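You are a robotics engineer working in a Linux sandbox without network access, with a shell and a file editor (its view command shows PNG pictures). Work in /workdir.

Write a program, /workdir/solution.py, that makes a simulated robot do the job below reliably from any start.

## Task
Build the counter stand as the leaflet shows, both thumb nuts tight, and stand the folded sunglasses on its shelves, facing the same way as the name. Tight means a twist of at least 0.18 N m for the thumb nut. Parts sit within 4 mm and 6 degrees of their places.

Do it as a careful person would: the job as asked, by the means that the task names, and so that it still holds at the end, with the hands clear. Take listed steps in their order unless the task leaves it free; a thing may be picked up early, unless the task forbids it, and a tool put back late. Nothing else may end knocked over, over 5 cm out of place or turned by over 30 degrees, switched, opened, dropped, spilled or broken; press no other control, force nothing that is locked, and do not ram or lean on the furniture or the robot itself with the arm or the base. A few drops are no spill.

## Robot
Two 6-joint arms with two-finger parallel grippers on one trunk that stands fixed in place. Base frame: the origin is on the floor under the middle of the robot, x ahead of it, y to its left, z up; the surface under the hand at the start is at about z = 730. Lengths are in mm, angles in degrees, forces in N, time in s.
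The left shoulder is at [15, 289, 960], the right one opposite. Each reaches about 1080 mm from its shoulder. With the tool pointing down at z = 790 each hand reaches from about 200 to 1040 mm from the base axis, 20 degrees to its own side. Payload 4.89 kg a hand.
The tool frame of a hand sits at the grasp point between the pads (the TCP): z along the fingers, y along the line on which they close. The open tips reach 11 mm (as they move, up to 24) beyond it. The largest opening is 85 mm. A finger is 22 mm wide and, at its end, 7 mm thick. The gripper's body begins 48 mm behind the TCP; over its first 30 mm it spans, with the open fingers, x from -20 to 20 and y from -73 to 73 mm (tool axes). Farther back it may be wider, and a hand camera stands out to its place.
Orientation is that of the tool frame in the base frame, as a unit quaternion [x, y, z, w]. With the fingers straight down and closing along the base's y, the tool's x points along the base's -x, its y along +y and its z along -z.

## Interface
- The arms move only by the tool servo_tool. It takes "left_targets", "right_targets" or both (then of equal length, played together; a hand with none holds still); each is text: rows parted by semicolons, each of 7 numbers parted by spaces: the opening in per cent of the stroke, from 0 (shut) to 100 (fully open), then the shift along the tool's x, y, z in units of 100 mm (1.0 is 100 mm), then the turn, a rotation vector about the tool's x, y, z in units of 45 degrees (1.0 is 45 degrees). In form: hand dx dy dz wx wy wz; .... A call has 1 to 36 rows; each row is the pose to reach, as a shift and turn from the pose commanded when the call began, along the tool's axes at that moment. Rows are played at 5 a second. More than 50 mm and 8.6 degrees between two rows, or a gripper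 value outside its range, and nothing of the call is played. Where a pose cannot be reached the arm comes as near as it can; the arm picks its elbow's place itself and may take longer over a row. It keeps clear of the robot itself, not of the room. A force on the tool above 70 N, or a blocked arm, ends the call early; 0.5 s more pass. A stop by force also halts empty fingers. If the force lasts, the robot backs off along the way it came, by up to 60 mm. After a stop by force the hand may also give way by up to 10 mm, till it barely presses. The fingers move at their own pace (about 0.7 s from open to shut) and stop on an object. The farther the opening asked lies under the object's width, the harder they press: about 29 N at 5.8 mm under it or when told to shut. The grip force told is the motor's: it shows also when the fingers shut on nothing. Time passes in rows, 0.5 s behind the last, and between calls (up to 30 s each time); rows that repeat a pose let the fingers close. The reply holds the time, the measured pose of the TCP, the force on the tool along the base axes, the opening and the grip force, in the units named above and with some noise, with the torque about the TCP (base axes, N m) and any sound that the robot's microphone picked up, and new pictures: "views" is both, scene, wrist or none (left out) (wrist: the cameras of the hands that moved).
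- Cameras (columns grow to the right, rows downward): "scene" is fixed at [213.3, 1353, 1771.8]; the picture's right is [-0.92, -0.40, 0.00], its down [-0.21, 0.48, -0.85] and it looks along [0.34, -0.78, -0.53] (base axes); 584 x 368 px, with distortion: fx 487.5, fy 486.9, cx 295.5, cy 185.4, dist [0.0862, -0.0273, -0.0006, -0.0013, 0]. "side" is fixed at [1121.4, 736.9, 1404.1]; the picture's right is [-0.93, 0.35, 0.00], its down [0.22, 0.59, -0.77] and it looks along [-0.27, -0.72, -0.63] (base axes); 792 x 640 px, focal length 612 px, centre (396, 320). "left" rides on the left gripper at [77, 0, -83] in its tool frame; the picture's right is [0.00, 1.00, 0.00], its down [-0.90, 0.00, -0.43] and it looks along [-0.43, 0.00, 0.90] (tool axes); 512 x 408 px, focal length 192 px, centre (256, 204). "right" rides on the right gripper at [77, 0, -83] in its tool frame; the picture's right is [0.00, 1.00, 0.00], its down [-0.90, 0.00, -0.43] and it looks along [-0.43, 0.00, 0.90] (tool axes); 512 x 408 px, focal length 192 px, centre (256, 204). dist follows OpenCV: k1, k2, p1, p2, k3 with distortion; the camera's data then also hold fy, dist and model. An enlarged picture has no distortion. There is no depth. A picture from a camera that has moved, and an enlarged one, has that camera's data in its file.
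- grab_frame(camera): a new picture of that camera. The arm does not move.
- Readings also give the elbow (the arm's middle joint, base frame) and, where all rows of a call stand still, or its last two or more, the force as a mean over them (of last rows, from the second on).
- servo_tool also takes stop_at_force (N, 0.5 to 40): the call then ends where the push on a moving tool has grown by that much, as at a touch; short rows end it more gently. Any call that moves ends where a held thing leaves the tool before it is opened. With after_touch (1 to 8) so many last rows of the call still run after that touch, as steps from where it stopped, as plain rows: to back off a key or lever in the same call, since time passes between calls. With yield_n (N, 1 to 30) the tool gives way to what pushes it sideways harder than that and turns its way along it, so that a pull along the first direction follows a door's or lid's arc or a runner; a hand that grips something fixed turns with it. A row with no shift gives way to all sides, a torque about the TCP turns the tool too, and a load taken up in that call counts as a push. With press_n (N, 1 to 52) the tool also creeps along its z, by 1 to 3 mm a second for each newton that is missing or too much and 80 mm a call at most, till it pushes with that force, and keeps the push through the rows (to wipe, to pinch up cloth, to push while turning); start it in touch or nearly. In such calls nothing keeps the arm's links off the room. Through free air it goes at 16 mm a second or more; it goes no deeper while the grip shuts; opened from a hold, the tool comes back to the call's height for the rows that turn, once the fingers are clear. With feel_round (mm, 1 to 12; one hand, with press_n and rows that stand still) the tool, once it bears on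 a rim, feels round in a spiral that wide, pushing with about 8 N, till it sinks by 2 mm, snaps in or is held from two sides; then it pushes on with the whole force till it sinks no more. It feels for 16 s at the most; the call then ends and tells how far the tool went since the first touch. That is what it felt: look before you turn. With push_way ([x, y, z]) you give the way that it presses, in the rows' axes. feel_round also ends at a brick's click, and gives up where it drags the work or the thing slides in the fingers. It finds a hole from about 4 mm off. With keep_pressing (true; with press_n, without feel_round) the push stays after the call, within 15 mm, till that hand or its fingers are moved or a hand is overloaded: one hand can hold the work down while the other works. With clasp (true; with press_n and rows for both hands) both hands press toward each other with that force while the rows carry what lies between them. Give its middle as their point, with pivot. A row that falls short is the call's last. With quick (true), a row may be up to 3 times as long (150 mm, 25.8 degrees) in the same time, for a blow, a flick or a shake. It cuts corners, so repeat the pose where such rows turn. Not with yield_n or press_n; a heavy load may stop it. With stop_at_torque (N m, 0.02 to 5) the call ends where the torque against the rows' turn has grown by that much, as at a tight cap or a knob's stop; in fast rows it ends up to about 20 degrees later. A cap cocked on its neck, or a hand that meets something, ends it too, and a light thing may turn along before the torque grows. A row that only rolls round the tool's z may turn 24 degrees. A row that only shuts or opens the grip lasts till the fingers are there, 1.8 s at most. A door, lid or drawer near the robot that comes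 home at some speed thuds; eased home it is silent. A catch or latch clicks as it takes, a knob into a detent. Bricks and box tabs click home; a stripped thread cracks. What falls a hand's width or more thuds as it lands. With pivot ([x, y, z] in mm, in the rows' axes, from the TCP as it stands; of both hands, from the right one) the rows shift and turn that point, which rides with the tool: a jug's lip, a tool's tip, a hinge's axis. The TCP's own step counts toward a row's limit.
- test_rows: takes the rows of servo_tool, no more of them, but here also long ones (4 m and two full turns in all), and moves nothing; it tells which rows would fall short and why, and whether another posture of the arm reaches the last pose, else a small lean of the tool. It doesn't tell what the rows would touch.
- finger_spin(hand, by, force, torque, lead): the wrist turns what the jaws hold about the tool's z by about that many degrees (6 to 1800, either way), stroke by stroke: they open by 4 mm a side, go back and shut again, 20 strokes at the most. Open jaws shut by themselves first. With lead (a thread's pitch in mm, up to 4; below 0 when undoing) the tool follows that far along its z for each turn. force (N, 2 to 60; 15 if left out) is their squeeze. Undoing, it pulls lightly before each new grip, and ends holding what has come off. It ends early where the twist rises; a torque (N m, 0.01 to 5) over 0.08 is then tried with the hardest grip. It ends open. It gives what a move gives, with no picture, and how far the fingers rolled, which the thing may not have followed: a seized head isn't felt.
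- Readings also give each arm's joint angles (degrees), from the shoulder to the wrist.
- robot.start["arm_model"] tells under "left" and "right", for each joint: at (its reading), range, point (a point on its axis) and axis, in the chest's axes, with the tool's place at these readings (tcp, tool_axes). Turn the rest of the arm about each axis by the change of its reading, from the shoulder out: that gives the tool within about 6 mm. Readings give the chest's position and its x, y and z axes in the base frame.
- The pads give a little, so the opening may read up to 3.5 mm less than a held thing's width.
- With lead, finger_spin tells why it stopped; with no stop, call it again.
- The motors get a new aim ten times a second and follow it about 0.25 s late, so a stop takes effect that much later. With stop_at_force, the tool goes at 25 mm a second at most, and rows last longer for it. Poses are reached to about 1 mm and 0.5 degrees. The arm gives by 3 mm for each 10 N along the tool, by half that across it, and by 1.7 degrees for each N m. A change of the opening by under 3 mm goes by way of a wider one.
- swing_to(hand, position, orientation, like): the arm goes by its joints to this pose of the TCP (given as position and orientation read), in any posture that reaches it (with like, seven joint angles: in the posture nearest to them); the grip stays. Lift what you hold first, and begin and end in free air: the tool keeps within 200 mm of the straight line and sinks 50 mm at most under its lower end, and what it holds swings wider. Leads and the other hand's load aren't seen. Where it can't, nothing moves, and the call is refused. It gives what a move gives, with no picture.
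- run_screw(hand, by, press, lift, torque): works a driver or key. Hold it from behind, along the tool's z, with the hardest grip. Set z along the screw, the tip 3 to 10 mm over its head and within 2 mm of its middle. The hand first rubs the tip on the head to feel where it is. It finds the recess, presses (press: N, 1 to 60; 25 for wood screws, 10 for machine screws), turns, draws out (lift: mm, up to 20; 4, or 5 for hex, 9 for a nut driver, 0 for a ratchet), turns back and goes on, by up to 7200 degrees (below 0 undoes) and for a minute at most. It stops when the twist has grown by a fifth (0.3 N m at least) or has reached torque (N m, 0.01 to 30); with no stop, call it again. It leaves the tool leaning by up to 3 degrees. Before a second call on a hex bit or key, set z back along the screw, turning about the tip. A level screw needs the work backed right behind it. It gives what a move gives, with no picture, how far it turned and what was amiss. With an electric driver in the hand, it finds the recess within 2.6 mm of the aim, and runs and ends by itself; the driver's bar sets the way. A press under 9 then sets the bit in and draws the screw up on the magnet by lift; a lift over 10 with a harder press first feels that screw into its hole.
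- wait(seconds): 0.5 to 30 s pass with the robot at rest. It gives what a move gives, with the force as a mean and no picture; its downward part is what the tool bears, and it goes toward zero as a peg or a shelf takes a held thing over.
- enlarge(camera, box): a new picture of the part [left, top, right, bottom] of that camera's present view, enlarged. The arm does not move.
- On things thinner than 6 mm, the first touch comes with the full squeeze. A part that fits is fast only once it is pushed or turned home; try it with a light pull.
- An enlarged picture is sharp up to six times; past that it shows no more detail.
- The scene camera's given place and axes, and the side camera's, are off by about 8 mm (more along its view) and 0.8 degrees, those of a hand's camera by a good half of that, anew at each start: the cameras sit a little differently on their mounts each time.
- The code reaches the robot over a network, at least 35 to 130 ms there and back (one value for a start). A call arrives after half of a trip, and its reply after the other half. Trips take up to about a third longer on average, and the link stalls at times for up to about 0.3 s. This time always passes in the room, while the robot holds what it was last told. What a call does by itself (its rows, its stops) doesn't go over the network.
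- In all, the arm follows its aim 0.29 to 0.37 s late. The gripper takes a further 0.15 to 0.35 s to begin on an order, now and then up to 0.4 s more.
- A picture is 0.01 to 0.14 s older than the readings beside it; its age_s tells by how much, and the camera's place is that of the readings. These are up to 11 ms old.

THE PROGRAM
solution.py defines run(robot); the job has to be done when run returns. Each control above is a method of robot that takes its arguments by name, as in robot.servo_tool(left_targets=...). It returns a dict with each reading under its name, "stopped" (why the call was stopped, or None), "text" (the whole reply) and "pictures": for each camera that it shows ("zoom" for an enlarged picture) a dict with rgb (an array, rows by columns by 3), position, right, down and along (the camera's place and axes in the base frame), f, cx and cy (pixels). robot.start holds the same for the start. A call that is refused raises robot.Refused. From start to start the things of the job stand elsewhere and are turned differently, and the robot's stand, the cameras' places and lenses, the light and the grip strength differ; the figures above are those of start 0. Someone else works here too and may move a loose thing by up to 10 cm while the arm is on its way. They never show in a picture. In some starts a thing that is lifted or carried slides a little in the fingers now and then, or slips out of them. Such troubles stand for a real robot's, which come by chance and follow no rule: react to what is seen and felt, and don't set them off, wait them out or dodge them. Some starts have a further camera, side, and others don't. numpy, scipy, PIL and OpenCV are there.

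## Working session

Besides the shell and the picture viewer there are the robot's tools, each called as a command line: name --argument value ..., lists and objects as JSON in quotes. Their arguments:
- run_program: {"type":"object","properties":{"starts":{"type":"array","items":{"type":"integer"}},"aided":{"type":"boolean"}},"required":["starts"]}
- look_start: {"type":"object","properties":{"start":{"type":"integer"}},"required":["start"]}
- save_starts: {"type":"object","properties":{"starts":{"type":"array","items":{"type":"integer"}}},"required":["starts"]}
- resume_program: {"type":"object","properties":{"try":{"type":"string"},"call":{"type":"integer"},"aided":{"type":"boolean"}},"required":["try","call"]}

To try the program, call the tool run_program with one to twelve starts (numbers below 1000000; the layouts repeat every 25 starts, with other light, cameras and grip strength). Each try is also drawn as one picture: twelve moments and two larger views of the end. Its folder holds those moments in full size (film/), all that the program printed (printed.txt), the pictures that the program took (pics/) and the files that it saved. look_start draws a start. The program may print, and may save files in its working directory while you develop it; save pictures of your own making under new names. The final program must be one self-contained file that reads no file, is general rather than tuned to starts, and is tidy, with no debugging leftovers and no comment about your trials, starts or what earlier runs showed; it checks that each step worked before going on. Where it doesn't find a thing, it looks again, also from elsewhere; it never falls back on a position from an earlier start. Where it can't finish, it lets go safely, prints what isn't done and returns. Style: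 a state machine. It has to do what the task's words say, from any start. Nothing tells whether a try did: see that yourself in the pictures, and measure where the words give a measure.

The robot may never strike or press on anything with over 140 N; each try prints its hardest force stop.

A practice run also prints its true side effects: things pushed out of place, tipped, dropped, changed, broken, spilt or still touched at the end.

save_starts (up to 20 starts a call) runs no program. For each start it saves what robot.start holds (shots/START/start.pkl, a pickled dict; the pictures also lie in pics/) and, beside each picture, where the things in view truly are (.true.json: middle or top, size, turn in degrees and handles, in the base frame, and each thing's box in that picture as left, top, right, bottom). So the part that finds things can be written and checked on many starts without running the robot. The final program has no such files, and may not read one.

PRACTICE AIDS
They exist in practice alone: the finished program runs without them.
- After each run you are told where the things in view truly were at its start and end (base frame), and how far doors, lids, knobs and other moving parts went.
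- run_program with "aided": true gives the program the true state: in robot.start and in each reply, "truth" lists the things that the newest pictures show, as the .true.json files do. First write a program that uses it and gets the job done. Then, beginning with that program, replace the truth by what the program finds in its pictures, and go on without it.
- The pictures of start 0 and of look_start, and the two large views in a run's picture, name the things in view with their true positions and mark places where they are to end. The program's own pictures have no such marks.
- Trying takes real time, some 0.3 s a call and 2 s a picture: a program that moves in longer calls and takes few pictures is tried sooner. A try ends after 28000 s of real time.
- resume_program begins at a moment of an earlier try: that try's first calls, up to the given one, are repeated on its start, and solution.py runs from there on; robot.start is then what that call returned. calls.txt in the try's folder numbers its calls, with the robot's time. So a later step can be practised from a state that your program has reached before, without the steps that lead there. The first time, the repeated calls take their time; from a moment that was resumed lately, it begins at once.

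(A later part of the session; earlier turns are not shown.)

```bash
cd /workdir; cat src/d_vision.py
```

```text
# ---------------------------------------------------------------------------- vision

FRAME_SIZE = np.array([512, 408])
FOCAL = 191.8
EDGE_WAYS = 8
FOUND = 0.2
CAMERA_DOUBT = np.array([5, 5, 5, 0.6, 0.6, 0.6])


def ramp(values, zero, one):
    return np.clip((values - zero) / (one - zero), 0, 1)


def all_of(*shares):
    return np.minimum.reduce(shares)


def shifted(shifts):
    """Frames from rows of three shifts and three turns."""
    return frame(shifts[..., :3], shifts[..., 3:])


def sample(image, pixels):
    """The image's values between its pixels."""
    rows = pixels.reshape(-1, pixels.shape[-2], 2).astype(np.float32)
    values = cv2.remap(image, rows, None, cv2.INTER_LINEAR, borderMode=cv2.BORDER_REPLICATE)
    return values.reshape(pixels.shape[:-1] + image.shape[2:])


def tangents_of(edges):
    return unit(np.cross(edges[:, 1], edges[:, 2]))


def showing(edges, eyes):
    """How plainly edges show from the eyes (in their own frame): 1 on the outline, less on a crease."""
    first, second = (eyes @ edges[:, side].T > (edges[:, 0] * edges[:, side]).sum(-1) for side in (1, 2))
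    return (first ^ second) + np.float32(0.5) * (first & second & ((edges[:, 1] * edges[:, 2]).sum(-1) < 0.7))


class Picture:
    """A picture from a hand camera, with the boxes of the robot that may hide things in it."""

    def __init__(self, data, arm, screens):
        self.rgb, self.arm, self.screens = data["rgb"], arm, screens
        self.mount = frame_of_axes(data["position"], data["right"], data["down"], data["along"])
        self.focal, self.centre = data["f"], np.array([data["cx"], data["cy"]]) - 0.5
        self.size = np.array(self.rgb.shape[1::-1])
        self.tool = self.mount @ inv(CAMERA_MOUNT)
        self.smooth = cv2.GaussianBlur(self.rgb.astype(np.float32), (0, 0), 0.8) + 6
        self.tone = np.log(self.smooth)

    @property
    def camera(self):
        return self.mount @ shifted(self.arm.camera_error)

    def pixels(self, local):
        """Where points in the camera's frame show."""
        return self.focal * local[..., :2] / np.maximum(local[..., 2:], 1) + self.centre

    def project(self, points):
        return self.pixels(carry(inv(self.camera), points))

    def within(self, pixels, margin=3):
        return ((pixels > margin) & (pixels < self.size - 1 - margin)).all(-1)

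    def rays(self, pixels):
        local = np.concatenate([(pixels - self.centre) / self.focal, np.ones_like(pixels[..., :1])], -1)
        return local @ self.camera[:3, :3].T

    def depths(self, boxes):
        """The depth of the nearest box at each pixel."""
        grid = np.stack(np.meshgrid(*(np.arange(1.5, size, 4) for size in self.size)), -1)
        depths = np.full(grid.shape[:2], 1e4, np.float32)
        for shape, corners in zip(boxes, carry(inv(self.camera) @ boxes, CUBE)):
            if corners[:, 2].max() > 0:
                pixels = self.pixels(corners) / 4
                (left, top), (right, bottom) = np.clip([pixels.min(0) - 1, pixels.max(0) + 2], 0, 1e4).astype(int)
                part = np.s_[top:bottom, left:right]
                depths[part] = np.minimum(depths[part], first_hit(self.camera[None, :3, 3], self.rays(grid[part]), shape[None]))
        return cv2.resize(cv2.erode(depths, np.ones((2, 2))), self.size, interpolation=cv2.INTER_NEAREST)

    def tint(self, colour):
        """For each pixel, from 0 to 1, how well it fits a material. Colours count relative to the table's."""
        red, light, blue = np.moveaxis(self.tone - self.arm.table_tone, -1, 0)
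        red, blue = red - light, blue - light
        match colour:
            case "table":
                return all_of(ramp(abs(blue), 0.07, 0.045), ramp(abs(red), 0.05, 0.03), ramp(light, -0.7, -0.5))
            case "maple":
                return all_of(ramp(red - blue, 0.08, 0.14), ramp(red, 0.025, 0.05), ramp(blue, -0.33, -0.25), ramp(red, 0.22, 0.15))
            case "slate":
                return all_of(ramp(blue - red, 0.16, 0.23), ramp(light, -1.5, -1.2))
            case "black":
                glossy = all_of(ramp(blue, 0.02, 0.045), ramp(light, -0.1, -0.3), ramp(blue - red, 0.23, 0.17))
                return np.maximum(all_of(ramp(light, -0.8, -1.2), ramp(blue, -0.1, 0)), glossy)
            case "brass":
                glaring = all_of(ramp(light, 0.2, 0.3), ramp(blue, -0.04, -0.09), ramp(red, 0.04, 0.02))
                return np.maximum(all_of(ramp(blue, -0.17, -0.33), ramp(red + 0.15 * blue, 0.22, 0.14)), glaring)
            case "orange":
                return ramp(red + 0.15 * blue, 0.14, 0.3)
            case "paper":
                paper = all_of(ramp(blue, 0.025, 0.045), ramp(light, -0.7, -0.5), ramp(blue - red, 0.15, 0.11))
                return cv2.morphologyEx(cv2.medianBlur(paper, 5), cv2.MORPH_CLOSE, self.disc(90))
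            case "white":
                plain = cv2.morphologyEx(cv2.GaussianBlur(blue, (0, 0), 1.5), cv2.MORPH_OPEN, self.disc(40))
                return ramp(blue - np.clip(plain, -0.02, 0.03), 0.015, 0.04)
            case "pit":
                depth = cv2.morphologyEx(light, cv2.MORPH_BLACKHAT, self.disc(40))
                return all_of(ramp(depth, 0.1, 0.3), ramp(blue, 0.06, 0.02), ramp(red, 0.08, 0.05))

    def disc(self, size):
        """A patch that covers about `size` of the table."""
        return np.ones([int(size * self.focal / (self.mount[2, 3] - TABLE_HEIGHT)) | 1] * 2, np.uint8)

    def noise(self):
        """The usual slope of the tone where there is no edge."""
        return max(np.median(length(np.gradient(self.tone, axis=1))), 0.002)

    def edge_distances(self):
        """For each of the ways an edge can run, each pixel's distance from the nearest such edge."""
        dx, dy = (cv2.Sobel(self.tone, cv2.CV_32F, *order, scale=1 / 8) for order in ((1, 0), (0, 1)))
        scale = 10 / self.noise
        edges = cv2.Canny(*((slope * scale).astype(np.int16) for slope in (dx, dy)), 18, 36, L2gradient=True) > 0
        ways = np.arctan2(2 * (dx * dy).sum(-1), (dx ** 2 - dy ** 2).sum(-1)) / 2 + np.pi / 2
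        near = [edges & (np.cos(2 * (ways - k * np.pi / EDGE_WAYS)) > 0.75) for k in range(EDGE_WAYS)]
        return np.array([cv2.distanceTransform((~mask).astype(np.uint8), cv2.DIST_L2, 3) for mask in near])

    def edge_matches(self, edges, pose, reach, boxes):
        """Seeks the plain edges of a thing within `reach`: their points, normals, image places and weights."""
        eye = place_of(self.camera)
        points = carry(pose, edges[:, 0])
        pixels = self.project(points)
        ways = self.project(points + tangents_of(edges) @ pose[:3, :3].T) - pixels
        scales = self.focal / np.maximum((points - eye) @ self.camera[:3, 2], 1)
        weights = showing(edges, place_of(inv(pose) @ self.camera)) * self.within(pixels, 5) * length(ways) / scales
        live = weights > 0.15
        live[live] = ~hidden(eye, points[live], boxes)
        if not live.any():
            return None
        pixels, ways, scales = pixels[live], unit(ways[live]), scales[live]
        normals, span = ways[:, ::-1] * (1, -1), np.maximum(reach * scales, 2.0)
        shares = np.linspace(-1, 1, 25)
        line = pixels[:, None] + np.multiply.outer(span, shares)[..., None] * normals[:, None]
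        low, high = (sum(sample(self.smooth, line + (aside * ways + side * normals)[:, None]) for aside in (-1.5, 0, 1.5))
                     for side in (-0.5, 0.5))
        slopes = length((high - low) / low.mean(1, keepdims=True))
        before, middle, after = slopes[:, :-2], slopes[:, 1:-1], slopes[:, 2:]
        merits = ((middle > before) & (middle >= after) & (middle > 1.5 * self.noise)) * np.sqrt(middle) * np.exp(-shares[1:-1] ** 2)
        best = np.arange(len(line)), merits.argmax(1)
        fine = (before - after)[best] / np.minimum(2 * (before + after - 2 * middle)[best], -1e-9)
        offsets = span * (shares[1:-1][best[1]] + np.clip(fine, -0.5, 0.5) * (shares[1] - shares[0]))
        found = (merits[best] > 0) * ramp(middle[best] / self.noise, 1, 12)
        return Matches(self, edges[live, 0], normals / np.hypot(0.25 * scales, 0.45)[:, None],
                       pixels + offsets[:, None] * normals, weights[live], found)


@dataclass
class Matches:
    """Points on a thing's edges and where a picture shows them. The normals scale pixels to likely errors."""
    picture: Picture
    points: np.ndarray
    normals: np.ndarray
    pixels: np.ndarray
    weights: np.ndarray
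    found: np.ndarray

    def errors(self, poses, camera_errors=None):
        cameras = self.picture.camera if camera_errors is None else self.picture.mount @ shifted(camera_errors)
        local = carry(inv(cameras) @ poses, self.points)
        return ((self.picture.pixels(local) - self.pixels) * self.normals).sum(-1)


class View:
    """A picture made ready to judge poses of one shape by its colour and its edges."""

    def __init__(self, picture, shape, depths, bare):
        """`depths` are those of the other things; `bare` marks where the background is plain."""
        self.picture, self.shape, self.depths = picture, shape, depths
        gain = 2 * picture.tint(shape.colour) - 1 if shape.colour else 0 * depths
        self.gain = np.where(bare, gain, np.minimum(gain, 0.2))
        self.edge_gain = np.where(bare, 1, 0.6).astype(np.float32)
        rng = np.random.default_rng(0)
        self.edges, self.faces = (rng.permutation(rows)[:260].astype(np.float32) for rows in (shape.edges, shape.faces))

    def proposals(self, rest, count, rng):
        """Shifts over the table that put some point of the resting shape on a patch of its colour."""
        pixels = np.argwhere(self.gain > 0.4)[:, ::-1].astype(float)
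        if not len(pixels):
            return np.zeros((0, 6))
        rays, points = self.picture.rays(rng.choice(pixels, count)), carry(rest, rng.choice(self.faces[:, 0], count))
        eye, yaws = place_of(self.picture.camera), rng.uniform(-180, 180, count)
        places = eye + rays * (points - eye)[:, 2:] / rays[:, 2:] - carry(about(Z, yaws), points[:, None])[:, 0]
        return np.column_stack([places, 0 * yaws, 0 * yaws, yaws])

    def locate(self, relative, points):
        """For each pose and point: the ray's slopes, the depth, the pixel's index and whether it is in sight."""
        picture = self.picture
        x, y, depth = np.moveaxis(relative[:, :3, :3] @ points.T + relative[:, :3, 3:], 1, 0)
        depth = np.maximum(depth, 1)
        slopes, seen, index = (x / depth, y / depth), depth > 20, 0
        for slope, centre, size, stride in zip(slopes, picture.centre, picture.size, (1, picture.size[0])):
            pixel = (slope * float(picture.focal) + float(centre + 0.5)).astype(np.int32)
            seen &= (pixel > 1) & (pixel < size - 2)
            index = index + pixel * np.int32(stride)
        index *= seen
        return slopes, depth, index, seen & (depth < self.depths.take(index) + 3)

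    def agreement(self, poses, tolerance):
        """For each pose: how much speaks for it, and how much of the shape is in sight (about 1 if all)."""
        relative = (inv(self.picture.camera) @ poses).astype(np.float32)
        middles = carry(relative, self.shape.middle[None])[:, 0]
        margin = -0.7 * self.shape.radius * self.picture.focal / np.maximum(middles[:, 2:], 20)
        live = self.picture.within(self.picture.pixels(middles), margin)
        scores, relative = np.zeros((2, len(poses))), relative[live]
        eyes = place_of(inv(relative))

        (right, down), depth, index, seen = self.locate(relative, self.edges[:, 0])
        dx, dy, dz = np.moveaxis(relative[:, :3, :3] @ tangents_of(self.edges).T, 1, 0)
        dx, dy = dx - dz * right, dy - dz * down
        bins = (np.arctan2(dy, dx) * (EDGE_WAYS / np.pi) + 2 * EDGE_WAYS + 0.5).astype(np.int32) % EDGE_WAYS
        distances = self.picture.edge_distances.take(bins * self.depths.size + index)
        hits = np.maximum(1 - distances / (float(tolerance * self.picture.focal) / depth + 1.5), -0.3)
        weights = showing(self.edges, eyes) * np.hypot(dx, dy)
        weights *= seen / (weights.sum(1, keepdims=True) + 1e-9)
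        scores[:, live] = (weights * hits * self.edge_gain.take(index)).sum(1), weights.sum(1)

        *_, index, seen = self.locate(relative, self.faces[:, 0])
        areas = seen * np.maximum(eyes @ self.faces[:, 1].T - (self.faces[:, 0] * self.faces[:, 1]).sum(-1), 0)
        scale = 4 / (length(self.faces[:, 1]).sum() * length(middles[live]))
        scores[:, live] += scale * (areas * self.gain.take(index)).sum(1), scale * areas.sum(1)
        return scores / 2


@dataclass
class Guess:
    """A shape's supposed pose, and how far it may be off along and about the axes of a pivot."""
    shape: Shape
    pose: np.ndarray
    pivot: np.ndarray
    doubt: np.ndarray

    def poses(self, shifts):
        return self.pivot @ shifted(shifts) @ inv(self.pivot) @ self.pose

    def search(self, views, shifts=None, scatter=None):
        """The shift that the views speak for most, by random search from the given or from likely shifts."""
        rng = np.random.default_rng(1)
        doubt = np.asarray(self.doubt, float)
        if shifts is None:
            shifts, scatter = rng.normal(size=(600, 6)) * doubt * np.linspace(0, 1.5, 600)[:, None], doubt * 0.4
        shifts = shifts[:, None]
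        for chains, share in ((60, 1), (30, 0.8), (16, 0.6), (10, 0.45), (6, 0.3), (4, 0.2), (2, 0.12), (1, 0.1), (1, 0)):
            flat = shifts.reshape(-1, 6)
            tolerance = 1 + share * min(np.max(scatter), 4)
            poses = self.poses(flat)
            gains, sights = sum(view.agreement(poses, tolerance) for view in views)
            scores = (gains / (sights + 0.4) - 0.004 * ((flat / np.maximum(doubt, 1e-6)) ** 2).sum(1)).reshape(shifts.shape[:2])
            best = shifts[np.arange(len(shifts)), scores.argmax(1)][np.argsort(-scores.max(1))]
            cells = np.round(best / (6 * share * scatter + 1e-3))
            best = best[np.sort(np.unique(cells, axis=0, return_index=True)[1])[:chains]]
            count = 10 + 100 // chains
            shifts = best[:, None] + rng.normal(size=(len(best), count, 6)) * scatter * share * (np.arange(count) > 0)[:, None]
        return best[0]

    def matches(self, picture, pose, reach, boxes):
        screens = np.concatenate([picture.screens, boxes, pose @ self.shape.solids])
        return picture.edge_matches(self.shape.edges, pose, reach, screens)

    def adjust(self, matches, shift, reach, arms=()):
        """Fits the shift to the matches, and with it the errors of the cameras of `arms`. Also gives the misses."""
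        doubt = np.concatenate([self.doubt] + [CAMERA_DOUBT] * len(arms))
        values = np.concatenate([shift] + [arm.camera_error for arm in arms])
        probes = np.vstack([0 * doubt, 0.01 * np.eye(len(doubt))])
        weights = np.concatenate([match.weights * match.found for match in matches])
        for _ in range(4):
            shifts, *cameras = np.split(values + probes, len(arms) + 1, 1)
            poses, cameras = self.poses(shifts), dict(zip(arms, cameras))
            errors = np.concatenate([match.errors(poses, cameras.get(match.picture.arm)) for match in matches], 1)
            slopes = (errors[1:] - errors[0]) * 100 * doubt[:, None]
            trust = 0.15 * weights / (1 + (errors[0] / reach) ** 2) ** 1.5
            values -= doubt * np.linalg.solve((slopes * trust) @ slopes.T + np.eye(len(doubt)),
                                              slopes @ (trust * errors[0]) + values / np.maximum(doubt, 1e-9))
        for arm, error in zip(arms, values[6:].reshape(-1, 6)):
            arm.camera_error = error
        return values[:6], errors[0]

    def polish(self, pictures, boxes, shift, reaches=(2.5, 1.5, 1, 1), arms=()):
        """Draws the shape's edges onto those in the pictures."""
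        quality = 0.0
        for reach in reaches:
            matches = list(filter(None, (self.matches(picture, self.poses(shift), reach, boxes) for picture in pictures)))
            if matches:
                shift, misses = self.adjust(matches, shift, reach, arms)
                hits = (np.concatenate([match.found for match in matches]) > 0) & (np.abs(misses) < 2)
                quality = np.average(hits, weights=np.concatenate([match.weights for match in matches]))
        return Fit(self.poses(shift), quality)


@dataclass
class Fit:
    """A measured pose, the share of its edges that were found, how well it agrees and how much of it shows."""
    pose: np.ndarray
    quality: float = 0.0
    agreement: float = 0.0
    sight: float = 0.0

    @property
    def worth(self):
        return self.agreement * min(2 * self.sight, 1)

    @property
    def plausible(self):
        return self.worth > 0.12


class Scene:
    """The table and the things on it, and the ways to find them in pictures."""

    def __init__(self):
        self.table = TABLE_HEIGHT
        self.table_outline = None
        self.things = []

    def named(self, name):
        return [thing for thing in self.things if thing.name == name]

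    @property
    def foot(self):
        return self.named("foot")[0]

    def solids(self, *without):
        return np.concatenate([np.zeros((0, 4, 4))] + [t.pose @ t.shape.solids for t in self.things if t not in without])

    def find_table(self, pictures):
        """Learns the table's colour in each camera, and its outline."""
        grid = np.stack(np.meshgrid(np.arange(400.0, 1500, 5), np.arange(-1100.0, 1100, 5), self.table), -1)[:, :, 0]
        middle = grid[(np.abs(grid - (850, -50, self.table)) < (200, 450, 1)).all(-1)]
        for arm in {picture.arm for picture in pictures}:
            own = [(picture, picture.project(middle)) for picture in pictures if picture.arm is arm]
            tones = np.concatenate([sample(picture.tone, pixels[None])[0, picture.within(pixels)] for picture, pixels in own])
            arm.table_tone = np.median(tones - tones[:, 1:2], 0) + np.median(tones[:, 1])
        top = np.max([sample(p.tint("table"), p.project(grid)) * p.within(p.project(grid)) for p in pictures], 0)
        top = cv2.morphologyEx((top > 0.5).astype(np.uint8), cv2.MORPH_OPEN, np.ones((7, 7)))
        _, labels, sizes, _ = cv2.connectedComponentsWithStats(top)
        self.table_outline = cv2.convexHull(grid[labels == 1 + sizes[1:, -1].argmax(), :2].astype(np.float32))

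    def table_mask(self, picture):
        """Where a picture shows the table top, or things in front of it."""
        corners = np.insert(self.table_outline[:, 0], 2, self.table, 1)
        local = carry(inv(picture.camera), np.concatenate(np.linspace(corners, np.roll(corners, 1, 0), 20)))
        mask = np.zeros(picture.size[::-1], np.uint8)
        if (local[:, 2] > 15).sum() > 2:
            cv2.fillConvexPoly(mask, cv2.convexHull(picture.pixels(local[local[:, 2] > 15]).astype(np.int32)), 1)
        return cv2.erode(mask, np.ones((9, 9))) > 0

    def views(self, shape, pictures, *without):
        """The pictures made ready for a shape, allowing for all things but those named."""
        views = []
        for picture in pictures:
            feet = [thing for thing in self.named("foot") if thing not in without]
            depths = picture.depths(np.concatenate([picture.screens, self.solids(*without, *feet)]))
            bare = (depths > 5000) & (self.table_mask(picture) | (shape is EASEL))
            for foot in feet:
                depths = np.minimum(depths, picture.depths(foot.pose @ foot.shape.solids))
            views.append(View(picture, shape, depths, bare))
        return views

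    def find(self, shape, pictures, *without, rests=(np.eye(4),)):
        """The best place for a shape anywhere on the table, lying in one of the given ways."""
        views = self.views(shape, pictures, *without)
        areas = np.array([(view.gain > 0.4).sum() for view in views]) ** 0.5
        rng, fits = np.random.default_rng(2), []
        for rest in rests:
            rest = frame((*-carry(rest, shape.middle[None])[0, :2], self.table)) @ rest
            shifts = np.concatenate([view.proposals(rest, int(3000 * area / (areas.sum() + 1e-9)) + 1, rng)
                                     for view, area in zip(views, areas)])
            if len(shifts):
                guess = Guess(shape, rest, along(Z, self.table), (1e4, 1e4, 0, 0, 0, 1e4))
                size = 3 + shape.radius / 25
                shift = guess.search(views, shifts * (1, 1, 0, 0, 0, 1), np.array([size, size, 0, 0, 0, 80 * size / shape.radius]))
                fits.append(self.confirm(self.resting(shape, guess.poses(shift), 5), views, without))
        return max(fits, key=lambda fit: fit.worth, default=Fit(frame()))

    def resting(self, shape, pose, doubt):
        """The guess that a shape lies on the table near a pose."""
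        pivot = frame(carry(pose, shape.middle[None])[0])
        return Guess(shape, pose, pivot, np.array([doubt, doubt, 0, 0, 0, min(60 * doubt / shape.radius, 20)]))

    def confirm(self, guess, views, without):
        views = [view for view in views if view.agreement(guess.pose[None], 1)[1, 0] > 0] or views
        fit = guess.polish([view.picture for view in views], self.solids(*without), guess.search(views))
        score, fit.sight = sum(view.agreement(fit.pose[None], 1)[:, 0] for view in views)
        fit.agreement = score / max(fit.sight, 0.05)
        return fit

    def measure(self, guess, pictures, *without):
        """The pose near a guess that the pictures show."""
        return self.confirm(guess, self.views(guess.shape, pictures, *without), without)



    def expected(self, thing, doubt):
        """The guess that a thing is still about where it was."""
        if not thing.carrier:
            return self.resting(thing.shape, thing.pose, doubt)
        return Guess(thing.shape, thing.pose, thing.pose @ along(Z, 14), np.array([doubt, doubt, doubt, 1.5, 1.5, 2]))

    def riders(self, thing):
        return [other for other in self.things if other.carrier is thing]

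    def relocate(self, thing, pictures, fallen=False):
        """Brings the poses of a thing and of its riders up to date. Tells whether the pictures show it."""
        riders = self.riders(thing)
        fit = self.measure(self.expected(thing, 3), pictures, thing)
        if fit.worth < 0.4 and (fallen or fit.sight > 0.3 and not thing.carrier):
            elsewhere = self.find(thing.shape, pictures, thing, *riders, rests=thing.shape.rests[:None if fallen else 1])
            if elsewhere.worth > max(fit.worth + 0.12, FOUND):
                fit, thing.carrier, thing.rise = elsewhere, None, Thing.rise
                fit.pose = min(fit.pose @ about(Z, [0, 180] if thing.name in ("block", "board") else [0]),
                               key=lambda pose: apart(pose, thing.pose)[1])
        if fit.plausible:
            for rider in riders:
                rider.pose = fit.pose @ inv(thing.pose) @ rider.pose
            thing.pose = fit.pose
        return fit.plausible

    def lacking(self, name):
        wanted = max(1, sum(step.name == name for step in STEPS))
        return wanted - len(self.named(name))

    def discover(self, name, pictures, rests=1):
        """Adds the things of a name that are still lacking, as far as the pictures show them."""
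        for _ in range(self.lacking(name)):
            fit = self.find(SHAPES[name], pictures, rests=SHAPES[name].rests[:rests])
            if fit.worth > FOUND:
                self.things.append(Thing(name, fit.pose))
                if name == "block":
                    self.unpack(self.things[-1], pictures)

    def unpack(self, block, pictures):
        """Adds the parts that stand in the block, which also tell which way round it is."""
        options = []
        for pose in block.pose @ about(Z, [0, 180]):
            parts = [Thing(name, pose @ place, block, 26) for name, place in BLOCK_PLACES]
            fits = [self.measure(self.expected(part, 1.5), pictures) for part in parts]
            options.append((sum(fit.worth for fit in fits), pose, parts, fits))
        _, block.pose, parts, fits = max(options, key=lambda option: option[0])
        self.things += [replace(part, pose=fit.pose) for part, fit in zip(parts, fits) if fit.agreement > 0]

    def calibrate(self, pictures):
        """Fits the errors of the hand cameras, and the foot's pose, to pictures of the foot."""
        foot, boxes = self.foot, self.solids(self.foot)
        arms = list(dict.fromkeys(picture.arm for picture in pictures))
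        guess = Guess(FOOT, foot.pose, foot.pose, np.array([10, 10, 3, 0.05, 0.05, 3]))
        singles = [(picture, self.measure(self.resting(FOOT, foot.pose, 6), [picture], foot)) for picture in pictures]
        matches = [guess.matches(picture, fit.pose, 3, boxes) for picture, fit in singles if fit.plausible]
        shift = guess.adjust(matches, np.zeros(6), 12, arms)[0] if matches else np.zeros(6)
        fit = guess.polish(pictures, boxes, shift, (6, 4, 3, 2, 1.5, 1, 1), arms)
        foot.pose = fit.pose
        return fit.quality > 0.5

    def lettering(self, board, pose, pictures):
        """How far the pictures speak for the name being on the front of a board at a pose (below zero: against)."""
        points, votes = carry(pose, NAME_FIELD), 0.0
        for picture in pictures:
            eye, pixels = place_of(picture.camera), picture.project(points)
            facing = unit(points.mean((0, 1)) - eye) @ pose[:3, 1]
            screens = np.concatenate([picture.screens, self.solids(board)])
            seen = picture.within(pixels).all(0) & ~hidden(eye, points[6], screens)
            if facing > 0.35 and seen.mean() > 0.4:
                light = sample(picture.tone, pixels)[:, seen, 1].mean(0)
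                votes += np.clip(np.median(np.abs(light[4:] - light[:-4])) / 0.018 - 1, -1, 1)
        return votes
```

```bash
cd /workdir; cat src/e_plan.py
```

```text
# ---------------------------------------------------------------------------- planning

STAND_OFF = 85.0
HOVER = 16.0


class Trouble(Exception):
    """Something did not go as planned."""


class NoWay(Trouble):
    """The arm can't get there."""


@functools.cache
def hand_boxes(opening):
    """The gripper, with a margin round all but its pads."""
    boxes = gripper_boxes(opening)
    return np.concatenate([boxes[:2], grown(boxes[2:], 3)])


def hands_of(grips, opened=False, releasing=False):
    return np.array([hand_boxes(grip.opening(releasing) if opened else grip.width) for grip in grips])


def visit_costs(arm, poses, grips, obstacles, rise, releasing=False):
    """What it costs the arm to take a part from, or leave it at, each pose by each grip (inf: it can't)."""
    tools = poses[:, None] @ tools_of(grips)
    shut, opened = hands_of(grips), hands_of(grips, True, releasing)
    stages = [(tools, shut), (along(Z, rise) @ tools, shut)]
    stages += [(tools @ along(Z, -back), opened) for back in (0, 25, 55, STAND_OFF)]
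    joints, margins = arm.solve(np.array([stage for stage, _ in stages]))
    margin = np.where(np.ptp(joints[..., 5], axis=0) < 90, margins.min(0), -1)
    room = np.where(margin > 0, 10.0, -1.0)
    for (_, hands), stage in zip(stages, joints):
        live = np.nonzero(room > 1.2)
        if len(live[0]):
            room[live] = np.minimum(room[live], clearance(arm.boxes(stage[live], hands[live[1]]), obstacles, 10))
    lean = np.degrees(np.arccos(np.clip(-tools[..., 2, 2], -1, 1)))
    costs = 0.6 * (lean / 60) ** 2 + 1.5 * np.maximum(0, 1 - margin / 20) ** 2 + 0.5 * (1 - room / 10) ** 2
    return np.where(room > 1.2, costs, np.inf)


def joint_path(arm, corners, spacing=10.0):
    """Joint angles along straight legs in joint space, about `spacing` of hand travel apart."""
    path = [corners[:1]]
    for start, end in zip(corners, corners[1:]):
        travel = np.radians(np.abs(end - start)) @ (900, 900, 550, 350, 300, 150)
        path.append(np.linspace(start, end, int(travel / spacing / 2) + 2)[1:])
    return np.concatenate(path)


def route(arm, start, goal, hand, obstacles, table):
    """A free way in joint space, and the room along it: out into free air, across, and in again."""
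    low_things = np.concatenate([obstacles, [box((500, 1500), 1200, (0, table + 45))]])

    def ways_out(joints, wanted):
        tool = arm.links(joints)[0]
        inward = unit((arm.base - place_of(tool)) * (1, 1, 0))
        shifts = np.array([up * Z + back * inward for up in (0, 30, 70, 120, 180, 250) for back in (0, 30, 80, 160)])
        ends, margins = arm.solve(np.concatenate([frame(shifts) @ tool, tool @ along(Z, [-50, -110])]))
        costs = np.r_[length(shifts), 50, 110]
        usable = (margins > -2) & (np.abs(ends[:, 5] - joints[5]) < 90)
        usable[usable] = clearance(arm.boxes(ends[usable], hand), low_things, wanted) >= wanted
        least = min(clearance(arm.boxes(joints, hand), obstacles, wanted) - 2, wanted - 2)
        return [(cost, end) for cost, end in zip(costs[usable], ends[usable])
                if clearance(arm.boxes(joint_path(arm, np.array([joints, end])), hand), obstacles, wanted).min() > least]

    def free(corners, wanted):
        path = joint_path(arm, np.array(corners), 20)
        return clearance(arm.boxes(path, hand), low_things, wanted).min() > wanted - 3

    for wanted in (35, 18, 8):
        pairs = sorted(itertools.product(ways_out(start, wanted), ways_out(goal, wanted)), key=lambda p: p[0][0] + p[1][0])
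        trials = [[first, last] for (_, first), (_, last) in pairs[:100:3] + pairs[100::12]]
        trials += [[first, (first + last) / 2 + (0, -up, bend, bend - up, 0, 0), last]
                   for up, bend in ((15, 0), (30, 10), (45, 35)) for (_, first), (_, last) in pairs[::max(1, len(pairs) // 6)]]
        for corners in trials:
            if (np.array(corners) < JOINT_HIGH + 2).all() and free(corners, wanted):
                path = joint_path(arm, np.array([start, *corners, goal]), 4)
                return path, clearance(arm.boxes(path, hand), obstacles, 35)
    raise NoWay(f"the {arm.name} arm finds no free way")


def viewpoints(arm, target, points, obstacles, screens, slants, distances, prefer=None):
    """Tool frames from which the arm's camera sees the points round `target`, the best first."""
    options = np.array(list(itertools.product(range(0, 360, 20), slants, distances, range(0, 360, 45))), float)
    heading, slant, distance, roll = options.T
    rays = frame(target) @ about(Z, heading) @ about(Y, 180 - slant)
    cameras = rays @ along(Z, -distance) @ about(Z, roll) @ about(X, -12)
    tools = cameras @ inv(CAMERA_MOUNT)
    joints, margins = arm.solve(tools)
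    live = (margins > 6) & (tools[:, 2, 2] < 0.1)
    live[live] = clearance(arm.boxes(joints[live], hand_boxes(STROKE)), obstacles, 40) >= 40
    tools, joints, eyes = tools[live], joints[live], place_of(cameras[live])
    spots, index = np.unique(eyes.round(1), axis=0, return_inverse=True)
    unseen = hidden(spots, points, screens, 3).mean(1)[index]
    costs = 6 * unseen + np.abs(joints - arm.joints).max(1) / 200 + np.maximum(0, 1 - margins[live] / 25)
    costs += (distance[live] - distances[0]) / 300 + np.abs(slant[live] - slants[0]) / 50
    if prefer:
        costs += prefer(unit(target - eyes), tools)
    return tools[np.argsort(costs)]


def stroke_range(arm, axis, grip, obstacles):
    """The angles about the axis between which the hand can turn a nut, the more anticlockwise one first."""
    angles = np.arange(-150, 151, 5)
    joints, margins = arm.solve(axis @ about(Z, angles) @ grip.tool)
    free = (margins > 2) & (clearance(arm.boxes(joints, hand_boxes(grip.opening(True))), obstacles, 2) > 1)
    high = np.min(angles[~free & (angles > 0)], initial=155) - 5
    low = np.max(angles[~free & (angles < 0)], initial=-155) + 5
    if high - low < 30:
        raise NoWay(f"the {arm.name} arm has no room to turn the nut")
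    spare = max(0, high - low - 150) // 2
    return high - spare, low + spare


@dataclass(eq=False)
class Plan:
    """How a part gets on: who holds it and how, and to which pose it goes for what."""
    cost: float
    arm: Arm
    grip: Grip
    action: str
    pose: np.ndarray
    next_grip: Grip = None


def best_of(plans):
    return min(filter(None, plans), key=lambda plan: plan.cost, default=None)


def cheapest(grips, costs, count):
    order = [i for i in np.argsort(costs)[:count] if np.isfinite(costs[i])]
    return [grips[i] for i in order], costs[order]


def spread(grips, costs, count):
    """Cheap grips that differ from one another."""
    grips, costs = cheapest(grips, costs, len(grips))
    tools, chosen = tools_of(grips), []
    handicap = np.zeros(len(grips))
    for _ in range(min(count, len(grips))):
        chosen.append(np.argmin(costs + handicap))
        distance, angle = apart(tools[chosen[-1]], tools)
        handicap = np.maximum(handicap, 1.5 * np.exp(-distance / 40 - angle / 30))
        handicap[chosen] = np.inf
    return [grips[i] for i in chosen], costs[chosen]


class Planner:
    """Finds the way of one thing to its seat: straight, from hand to hand, or by way of the table."""

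    def __init__(self, cell, thing, step):
        self.cell, self.thing, self.step, self.shape = cell, thing, step, thing.shape
        self.obstacles = cell.obstacles(thing)
        self.seats = cell.foot.pose @ step.seat @ self.shape.turns
        if self.shape is MIRROR:
            self.seats = np.concatenate(along(Z, [0, 8, 16, 24, 32])[:, None] @ self.seats)
        self.drops = self.seats[:, 2, 3] - self.seats[0, 2, 3]

    def seating(self, arm, grips):
        """The cost of seating the thing by each grip, and the seat that goes with it."""
        costs = np.concatenate([
            visit_costs(arm, self.seats[self.drops == drop], grips, self.obstacles, self.step.entry + HOVER - drop, True)
            + drop / 3 for drop in np.unique(self.drops)])
        if self.shape is NUT:
            turned = [np.roll(costs, notches, 0) for notches in range(6)]
            costs = np.max(turned[:4], 0) + 0.4 * np.isinf(turned[4:]).sum(0)
        return costs.min(0) + [grip.cost for grip in grips], self.seats[costs.argmin(0)]

    def endings(self):
        """For each arm, good grips by which it can seat the thing, with their costs."""
        return {arm: spread(self.shape.grips, self.seating(arm, self.shape.grips)[0], 24) for arm in self.cell.arms}

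    def picks(self, grips):
        """For each arm, those of the grips by which it can take the thing, with their costs."""
        if not grips:
            return {}
        if self.shape is NUT:
            grips = [replace(grip, tool=turn @ grip.tool) for turn in self.shape.turns for grip in grips]
        taken, pose = [grip.taken() for grip in grips], self.thing.pose[None]
        skews = length(turn_of(np.array([grip.skew for grip in grips])))
        costs = {arm: visit_costs(arm, pose, taken, self.obstacles, self.thing.rise)[0] + (skews > 0) + skews / 15
                 for arm in self.cell.arms}
        return {arm: cheapest(grips, costs[arm], len(grips)) for arm in costs if np.isfinite(costs[arm]).any()}

    def askew_grips(self):
        """Grips turned off the part's faces, for what is too far away to take squarely."""
        grips = []
        for grip in self.shape.grips:
            closing = (self.thing.pose @ grip.tool)[:3, 1]
            axes = [Z] + [unit(np.cross(Z, closing))] * (self.shape is BOARD)
            if (self.thing.pose @ grip.tool)[2, 2] < -0.4:
                for axis, angle in itertools.product(axes, (-32, -22, -12, 12, 22, 32)):
                    skew = frame(grip.spot, self.thing.pose[:3, :3].T @ axis * angle) @ frame(np.negative(grip.spot))
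                    grips.append(replace(grip, skew=skew, slack=16 + abs(angle) * 0.9))
        return self.shape.admitted(grips)

    def from_table(self):
        plan = self.onward(self.picks(self.shape.grips))
        if (plan is None or plan.cost > 6) and not self.thing.carrier:
            plan = best_of([plan, self.onward(self.picks(self.askew_grips()))])
        return plan

    def onward(self, holds):
        """The best plan from any of the holds: {arm: (grips, costs so far)}."""
        plans = []
        for arm, (grips, costs) in holds.items():
            ends, seats = self.seating(arm, grips)
            best = np.argmin(costs + ends)
            if np.isfinite(ends[best]):
                plans.append(Plan(costs[best] + ends[best], arm, grips[best], "seat", seats[best]))
        if min((plan.cost for plan in plans), default=np.inf) > 3 and not self.shape.tall:
            plans.append(self.by_table(holds))
        if min((plan.cost for plan in plans if plan), default=np.inf) > (3 if self.shape.tall else 9):
            plans.append(self.by_hand(holds))
        return best_of(plans)

    def by_table(self, holds):
        spots = self.cell.free_spots(self.thing)
        if not len(spots) or not holds:
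            return None
        onward = np.full(len(spots), np.inf)
        for arm, (grips, costs) in self.endings.items():
            if grips:
                onward = np.minimum(onward, (visit_costs(arm, spots, grips, self.obstacles, 20) + costs).min(1))
        plans = []
        for arm, (grips, costs) in holds.items():
            grips, costs = spread(grips, costs + [min(grip.cost, 0.6) for grip in grips], 12)
            total = visit_costs(arm, spots, grips, self.obstacles, 20, True) + costs + onward[:, None] + 1.5
            spot, grip = np.unravel_index(total.argmin(), total.shape)
            if np.isfinite(total.min()):
                plans.append(Plan(total.min(), arm, grips[grip], "put down", spots[spot]))
        return best_of(plans)

    def by_hand(self, holds):
        def sweep(grips):
            opened = hands_of(grips, True)
            return tools_of(grips)[:, None] @ np.concatenate([along(Z, -back) @ opened for back in (0, 25, 55)], 1)

        pairs = []
        for giver, (grips, costs) in holds.items():
            taker = self.cell.other(giver)
            grips, costs = spread(grips, costs + [grip.cost / 2 for grip in grips], 60)
            shut, swept = tools_of(grips)[:, None] @ hands_of(grips), sweep(grips)
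            for end, end_cost in zip(*self.endings[taker]):
                room = np.minimum(clearance(shut, sweep([end])[0], 15),
                                  clearance(swept, end.tool @ hand_boxes(end.width), 15))
                pairs += [(cost + end_cost + 2 * (1 - gap / 15) ** 2, giver, grip, end)
                          for cost, gap, grip in zip(costs, room, grips) if gap > 4]
        places = [(x, y, self.cell.table + z) for x, z in ((560, 230), (680, 300)) for y in (-120, 0, 120)]
        poses = (frame(places)[:, None] @ about(Z, np.arange(0, 360, 20)) @ frame(-self.shape.middle)).reshape(-1, 4, 4)
        poses = poses[clearance(poses[:, None] @ self.shape.hull, self.obstacles, 50) >= 50]
        plans = []
        for cost, giver, grip, end in sorted(pairs, key=lambda pair: pair[0])[:80:2]:
            taker = self.cell.other(giver)
            costs = (visit_costs(giver, poses, [grip], self.obstacles, 0) + visit_costs(taker, poses, [end], self.obstacles, 0))[:, 0]
            for index in np.argsort(costs)[:min(4, np.isfinite(costs).sum())]:
                backs = along(Z, [0, -STAND_OFF])
                first, second = (arm.boxes(arm.solve(poses[index] @ hold.tool @ backs)[0], hand_boxes(hold.opening()))
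                                 for arm, hold in ((giver, grip), (taker, end)))
                if min(clearance(a[:, :6], np.concatenate(b), 40).min() for a, b in ((first, second), (second, first))) >= 40:
                    plans.append(Plan(cost + costs[index] / 2 + 1.5, giver, grip, "hand over", poses[index], end))
                    break
            if len(plans) >= 5:
                break
        return best_of(plans)
```

```bash
cd /workdir; cat src/f_cell.py
```

```text
# ---------------------------------------------------------------------------- the robot in its cell

STRAIGHT_DOWN = about(Y, 180)
HOLD_DOUBT = np.array([4, 1, 3, 1.2, 5, 1.2])


class Cell(Scene):
    """The robot among the things, and its basic moves."""

    def __init__(self, robot):
        super().__init__()
        self.robot = robot
        self.arms = [Arm("left", robot.start), Arm("right", robot.start)]
        self.at_rest = True

    def other(self, arm):
        return self.arms[arm is self.arms[0]]

    def obstacles(self, *without):
        room = [box((450, 1600), 1200, (self.table - 100, self.table)), TRUNK]
        return np.concatenate([room] + [thing.hull for thing in self.things if thing not in without])

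    def free_spots(self, thing, count=120):
        """Poses on the table at which the thing can be put down with room round it."""
        grid = [(x, y, self.table) for x in range(520, 900, 30) for y in range(-560, 560, 30)
                if cv2.pointPolygonTest(self.table_outline, (x, y), True) > 40]
        poses = frame(grid)[:, None] @ about(Z, np.arange(0, 360, 20)) @ frame(-thing.shape.middle * (1, 1, 0))
        poses = poses.reshape(-1, 4, 4)
        bounds = box(*zip(thing.shape.corners.min(0), thing.shape.corners.max(0)))
        room = clearance(poses[:, None] @ bounds, self.obstacles(thing)[2:], 70)
        mixing = np.random.default_rng(0).uniform(0, 20, len(poses))
        order = np.argsort(0.05 * np.abs(poses[:, 0, 3] - 740) + mixing - room)
        return poses[order[room[order] > 20][:count]]

    def call(self, control, **arguments):
        reply = getattr(self.robot, control)(**arguments)
        self.at_rest = control != "servo_tool"
        for arm in self.arms:
            if f"{arm.name}_position" in reply:
                arm.read(reply)
        for arm in self.arms:
            if arm.load:
                arm.load.pose = arm.tool @ inv(arm.hold)
                if not arm.holding:
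                    raise Trouble(f"the {arm.load.name} slipped out of the hand")
        return reply

    def play(self, arm, tools, opening=None, **options):
        """Plays tool frames as rows. Tells why the arm stopped early, if it did."""
        if opening is not None:
            arm.opening = opening
        while len(tools):
            steps = inv(arm.command) @ tools
            wide = np.nonzero(length(turn_of(steps)) > 160)[0]
            count = min([36, len(tools), *wide[:1]])
            rows = np.column_stack([np.full(count, arm.opening / STROKE * 100),
                                    place_of(steps[:count]) / 100, turn_of(steps[:count]) / 45])
            text = "; ".join(" ".join(f"{value:.6f}" for value in row) for row in rows)
            stopped = self.call("servo_tool", **{f"{arm.name}_targets": text}, **options)["stopped"]
            if stopped or "press_n" in options:
                arm.command = arm.tool
                return stopped
            arm.command, tools = tools[count - 1], tools[count:]
        return None

    def glide(self, arm, tool, step=25.0, **options):
        """A straight move."""
        distance, angle = apart(arm.command, tool)
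        count = int(max(distance / step, angle / 6)) + 1
        return self.play(arm, blend(arm.command, tool, np.arange(1, count + 1) / count), **options)

    def set_fingers(self, arm, opening):
        self.play(arm, arm.command[None], opening)

    def settle(self, arm, tool, within=0.4, tries=4):
        """Goes to a tool frame close by in free air, and trims the pose till it reads right."""
        for _ in range(tries):
            arm.command = blend(arm.command, arm.tool, 0.7)
            if self.glide(arm, tool, 12, stop_at_force=15):
                raise Trouble(f"the {arm.name} hand met something")
            if close(arm.tool, tool, within, 0.7 * within):
                break

    def travel(self, arm, tool, opening=None):
        """Takes the arm, and what it holds, through free air to a tool frame."""
        (start, goal), (_, margin) = arm.solve(np.array([arm.command, tool]))
        if margin < -3:
            raise NoWay(f"the {arm.name} arm can't reach the pose")
        hand = [hand_boxes(round(arm.width))]
        if arm.load:
            hand.append(inv(arm.hold) @ arm.load.shape.hull)
        if opening is not None and abs(opening - arm.width) > 1:
            hand.append(hand_boxes(opening))
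        obstacles = np.concatenate([self.obstacles(arm.load), grown(self.other(arm).body(), 5)])
        path, room = route(arm, start, goal, np.concatenate(hand), obstacles, self.table)
        tools = arm.links(path)[0]
        distance, angle = apart(tools[:-1], tools[1:])
        pace = np.clip(np.minimum(room[:-1], room[1:]) / 30, 0.3, 1)
        effort = np.r_[0, np.cumsum(np.maximum(distance / 46, angle / 8) / pace + 1e-6)]
        marks = np.linspace(0, effort[-1], int(effort[-1]) + 2)[1:]
        rows = arm.links(np.column_stack([np.interp(marks, effort, joint) for joint in path.T]))[0]
        stopped = self.play(arm, np.concatenate([rows, [tool]]), opening)
        missed = apart(arm.tool, tool)[0]
        arm.command = blend(arm.command, arm.tool, 0.6 if missed < 6 else 1)
        if stopped or missed > 12:
            raise Trouble(f"the {arm.name} arm did not arrive")

    def park(self, *arms):
        for arm in arms:
            home = frame((arm.base[0] + 380, arm.base[1] + 60 * arm.side, self.table + 330)) @ STRAIGHT_DOWN
            if not arm.load and not close(arm.tool, home, 20, 10):
                self.travel(arm, home, STROKE)

    def look(self, arm, points, margin=0.12):
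        """A picture of the arm's camera, enlarged to what it takes to show the points."""
        if not self.at_rest:
            self.call("wait", seconds=0.5)
        local = carry(inv(arm.tool @ CAMERA_MOUNT), points)
        pixels = np.clip(FOCAL * local[:, :2] / np.maximum(local[:, 2:], 1) + FRAME_SIZE / 2, 0, FRAME_SIZE)
        share = np.clip((np.ptp(pixels, axis=0) / FRAME_SIZE).max() * (1 + 2 * margin), 1 / 6, 1)
        half = FRAME_SIZE * share / 2
        middle = np.clip((pixels.min(0) + pixels.max(0)) / 2, half, FRAME_SIZE - half)
        reply = self.call("enlarge", camera=arm.name, box=[round(v) for v in (*(middle - half), *(middle + half))])
        screens = np.concatenate([arm.body()[6:-3], self.other(arm).body()])
        picture = Picture(reply["pictures"]["zoom"], arm, screens)
        arm.offsets.append(place_of(picture.tool) - place_of(arm.reading))
        return picture

    def observe(self, arm, points, slants, distances, prefer=None, avoid=()):
        """Takes the arm's empty hand to where its camera sees the points. Tells whether it got there."""
        obstacles = np.concatenate([self.obstacles(), self.other(arm).body(), *avoid])
        screens = np.concatenate([self.other(arm).body(), self.solids()])
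        for tool in viewpoints(arm, points.mean(0), points, obstacles, screens, slants, distances, prefer)[:40:8]:
            try:
                self.travel(arm, tool, STROKE)
                return True
            except NoWay:
                continue
        return False

    def view(self, points, slants, distances, prefer=None):
        """Pictures of the points from each free hand that can get a view of them."""
        pictures = []
        for arm in self.arms:
            if not arm.load and self.observe(arm, points, slants, distances, prefer):
                pictures.append(self.look(arm, points))
                self.park(arm)
        return pictures

    def sweep(self, aside):
        """Pictures of the whole table, from places that lie `aside` of the usual ones."""
        pictures = []
        for arm, lanes in zip(self.arms, ((330, 60), (-480, -200))):
            for y, (x, pitch) in itertools.product(() if arm.load else lanes, ((700, 26), (760, 53))):
                camera = frame((x - abs(aside) / 2, y + aside, self.table + 470)) @ about(Y, 180 - pitch) @ about(Z, 90)
                try:
                    self.travel(arm, camera @ inv(CAMERA_MOUNT), STROKE)
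                except NoWay:
                    continue
                pictures.append(self.look(arm, carry(camera, np.array([(-72, -97, 100), (72, 17, 100)])), 0))
            self.park(arm)
        return pictures

    def close_in(self, arm, tool):
        """Brings the open fingers round a thing."""
        self.settle(arm, tool @ along(Z, -STAND_OFF), 1.5, 1)
        self.settle(arm, tool @ along(Z, -26), 0.7, 3)
        if self.glide(arm, tool, stop_at_force=8) and not close(arm.tool, tool, 3, 3):
            raise Trouble(f"the {arm.name} hand met something")

    def clasp(self, arm, thing, grip):
        """Shuts the fingers on a thing; on sunglasses only lightly."""
        for opening in np.arange(grip.width - 2, 5, -3.1) if "glasses" in thing.name else [0]:
            self.set_fingers(arm, opening)
            if arm.squeeze > 7:
                break
        if not arm.holding or abs(arm.width - grip.width) > 6:
            raise Trouble(f"the fingers did not find the {thing.name}")
        miss = place_of(inv(thing.pose @ grip.taken().tool) @ arm.tool) * (1, 0, 1)
        arm.load, arm.grip, arm.hold = thing, replace(grip, skew=frame()), grip.tool @ frame(miss)

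    def let_go(self, arm):
        arm.load = None
        self.set_fingers(arm, arm.grip.opening(releasing=True))
        self.glide(arm, arm.command @ along(Z, -STAND_OFF), 20)

    def measure_hold(self, arm, pictures):
        """Measures how the held thing sits between the fingers."""
        thing, tool = arm.load, next(picture.tool for picture in pictures if picture.arm is arm)
        fits = []
        for scale in (1, (3, 1, 3, 1, 3, 1)):
            guess = Guess(thing.shape, tool @ inv(arm.hold), tool @ along(Z, 8), HOLD_DOUBT * scale)
            fits.append(self.measure(guess, pictures, thing))
        fit = fits[1] if fits[1].agreement > fits[0].agreement + 0.05 else fits[0]
        if fit.agreement > 0.05:
            arm.hold = inv(fit.pose) @ tool
            thing.pose = arm.tool @ inv(arm.hold)

    def hover(self, arm, pose, entry, spot):
        """Holds the load over a pose that it is to enter, and looks at it and at the spot with both cameras."""
        thing, observer = arm.load, self.other(arm)
        self.travel(arm, along(Z, entry + HOVER) @ pose @ arm.hold)
        points = np.concatenate([thing.corners, spot + 14 * CUBE])
        ways = pose @ arm.hold @ along(Z, [0, -STAND_OFF])
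        room = arm.boxes(arm.solve(ways)[0], hand_boxes(arm.grip.opening()))
        across = 0.65 if thing.shape is NUT else 1
        self.observe(observer, points, (62, 50, 75), 200 + thing.shape.radius + np.array([0, 90, 200]),
                     lambda rays, _: 2 * np.abs(across - np.abs(unit(rays * (1, 1, 0)) @ arm.tool[:3, 1])), room)
        pictures = [self.look(hand, points) for hand in self.arms]
        self.measure_hold(arm, pictures)
        return pictures

    def lower(self, arm, mouth, seat, entry, force, slack):
        """Lowers the load through the mouth to within `slack` of its seat, feeling for the way where it catches."""
        def height():
            return arm.load.pose[2, 3] - seat[2, 3]

        self.settle(arm, along(Z, entry + 5) @ mouth @ arm.hold)
        caught = entry > 20 and self.glide(arm, along(Z, entry - 8) @ mouth @ arm.hold, stop_at_force=force)
        for _ in range(3):
            if not caught:
                self.glide(arm, along(Z, -6) @ seat @ arm.hold, stop_at_force=force)
            if height() > slack and force > 5:
                down = arm.command[:3, :3].T @ -Z
                self.play(arm, np.array([arm.command] * 2), press_n=8, feel_round=3, push_way=down.tolist())
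            if height() <= slack:
                return
            caught = entry < 40 or height() > entry - 6
        self.glide(arm, along(Z, entry + HOVER - height()) @ arm.command, 12)
        raise Trouble(f"the {arm.load.name} does not go down to its place")

    def set_down(self, arm, pose, entry=0):
        self.hover(arm, pose, entry, place_of(pose))
        self.lower(arm, pose, pose, entry, 6 if entry else 3, 5)
        self.let_go(arm)
        self.park(self.other(arm))
```

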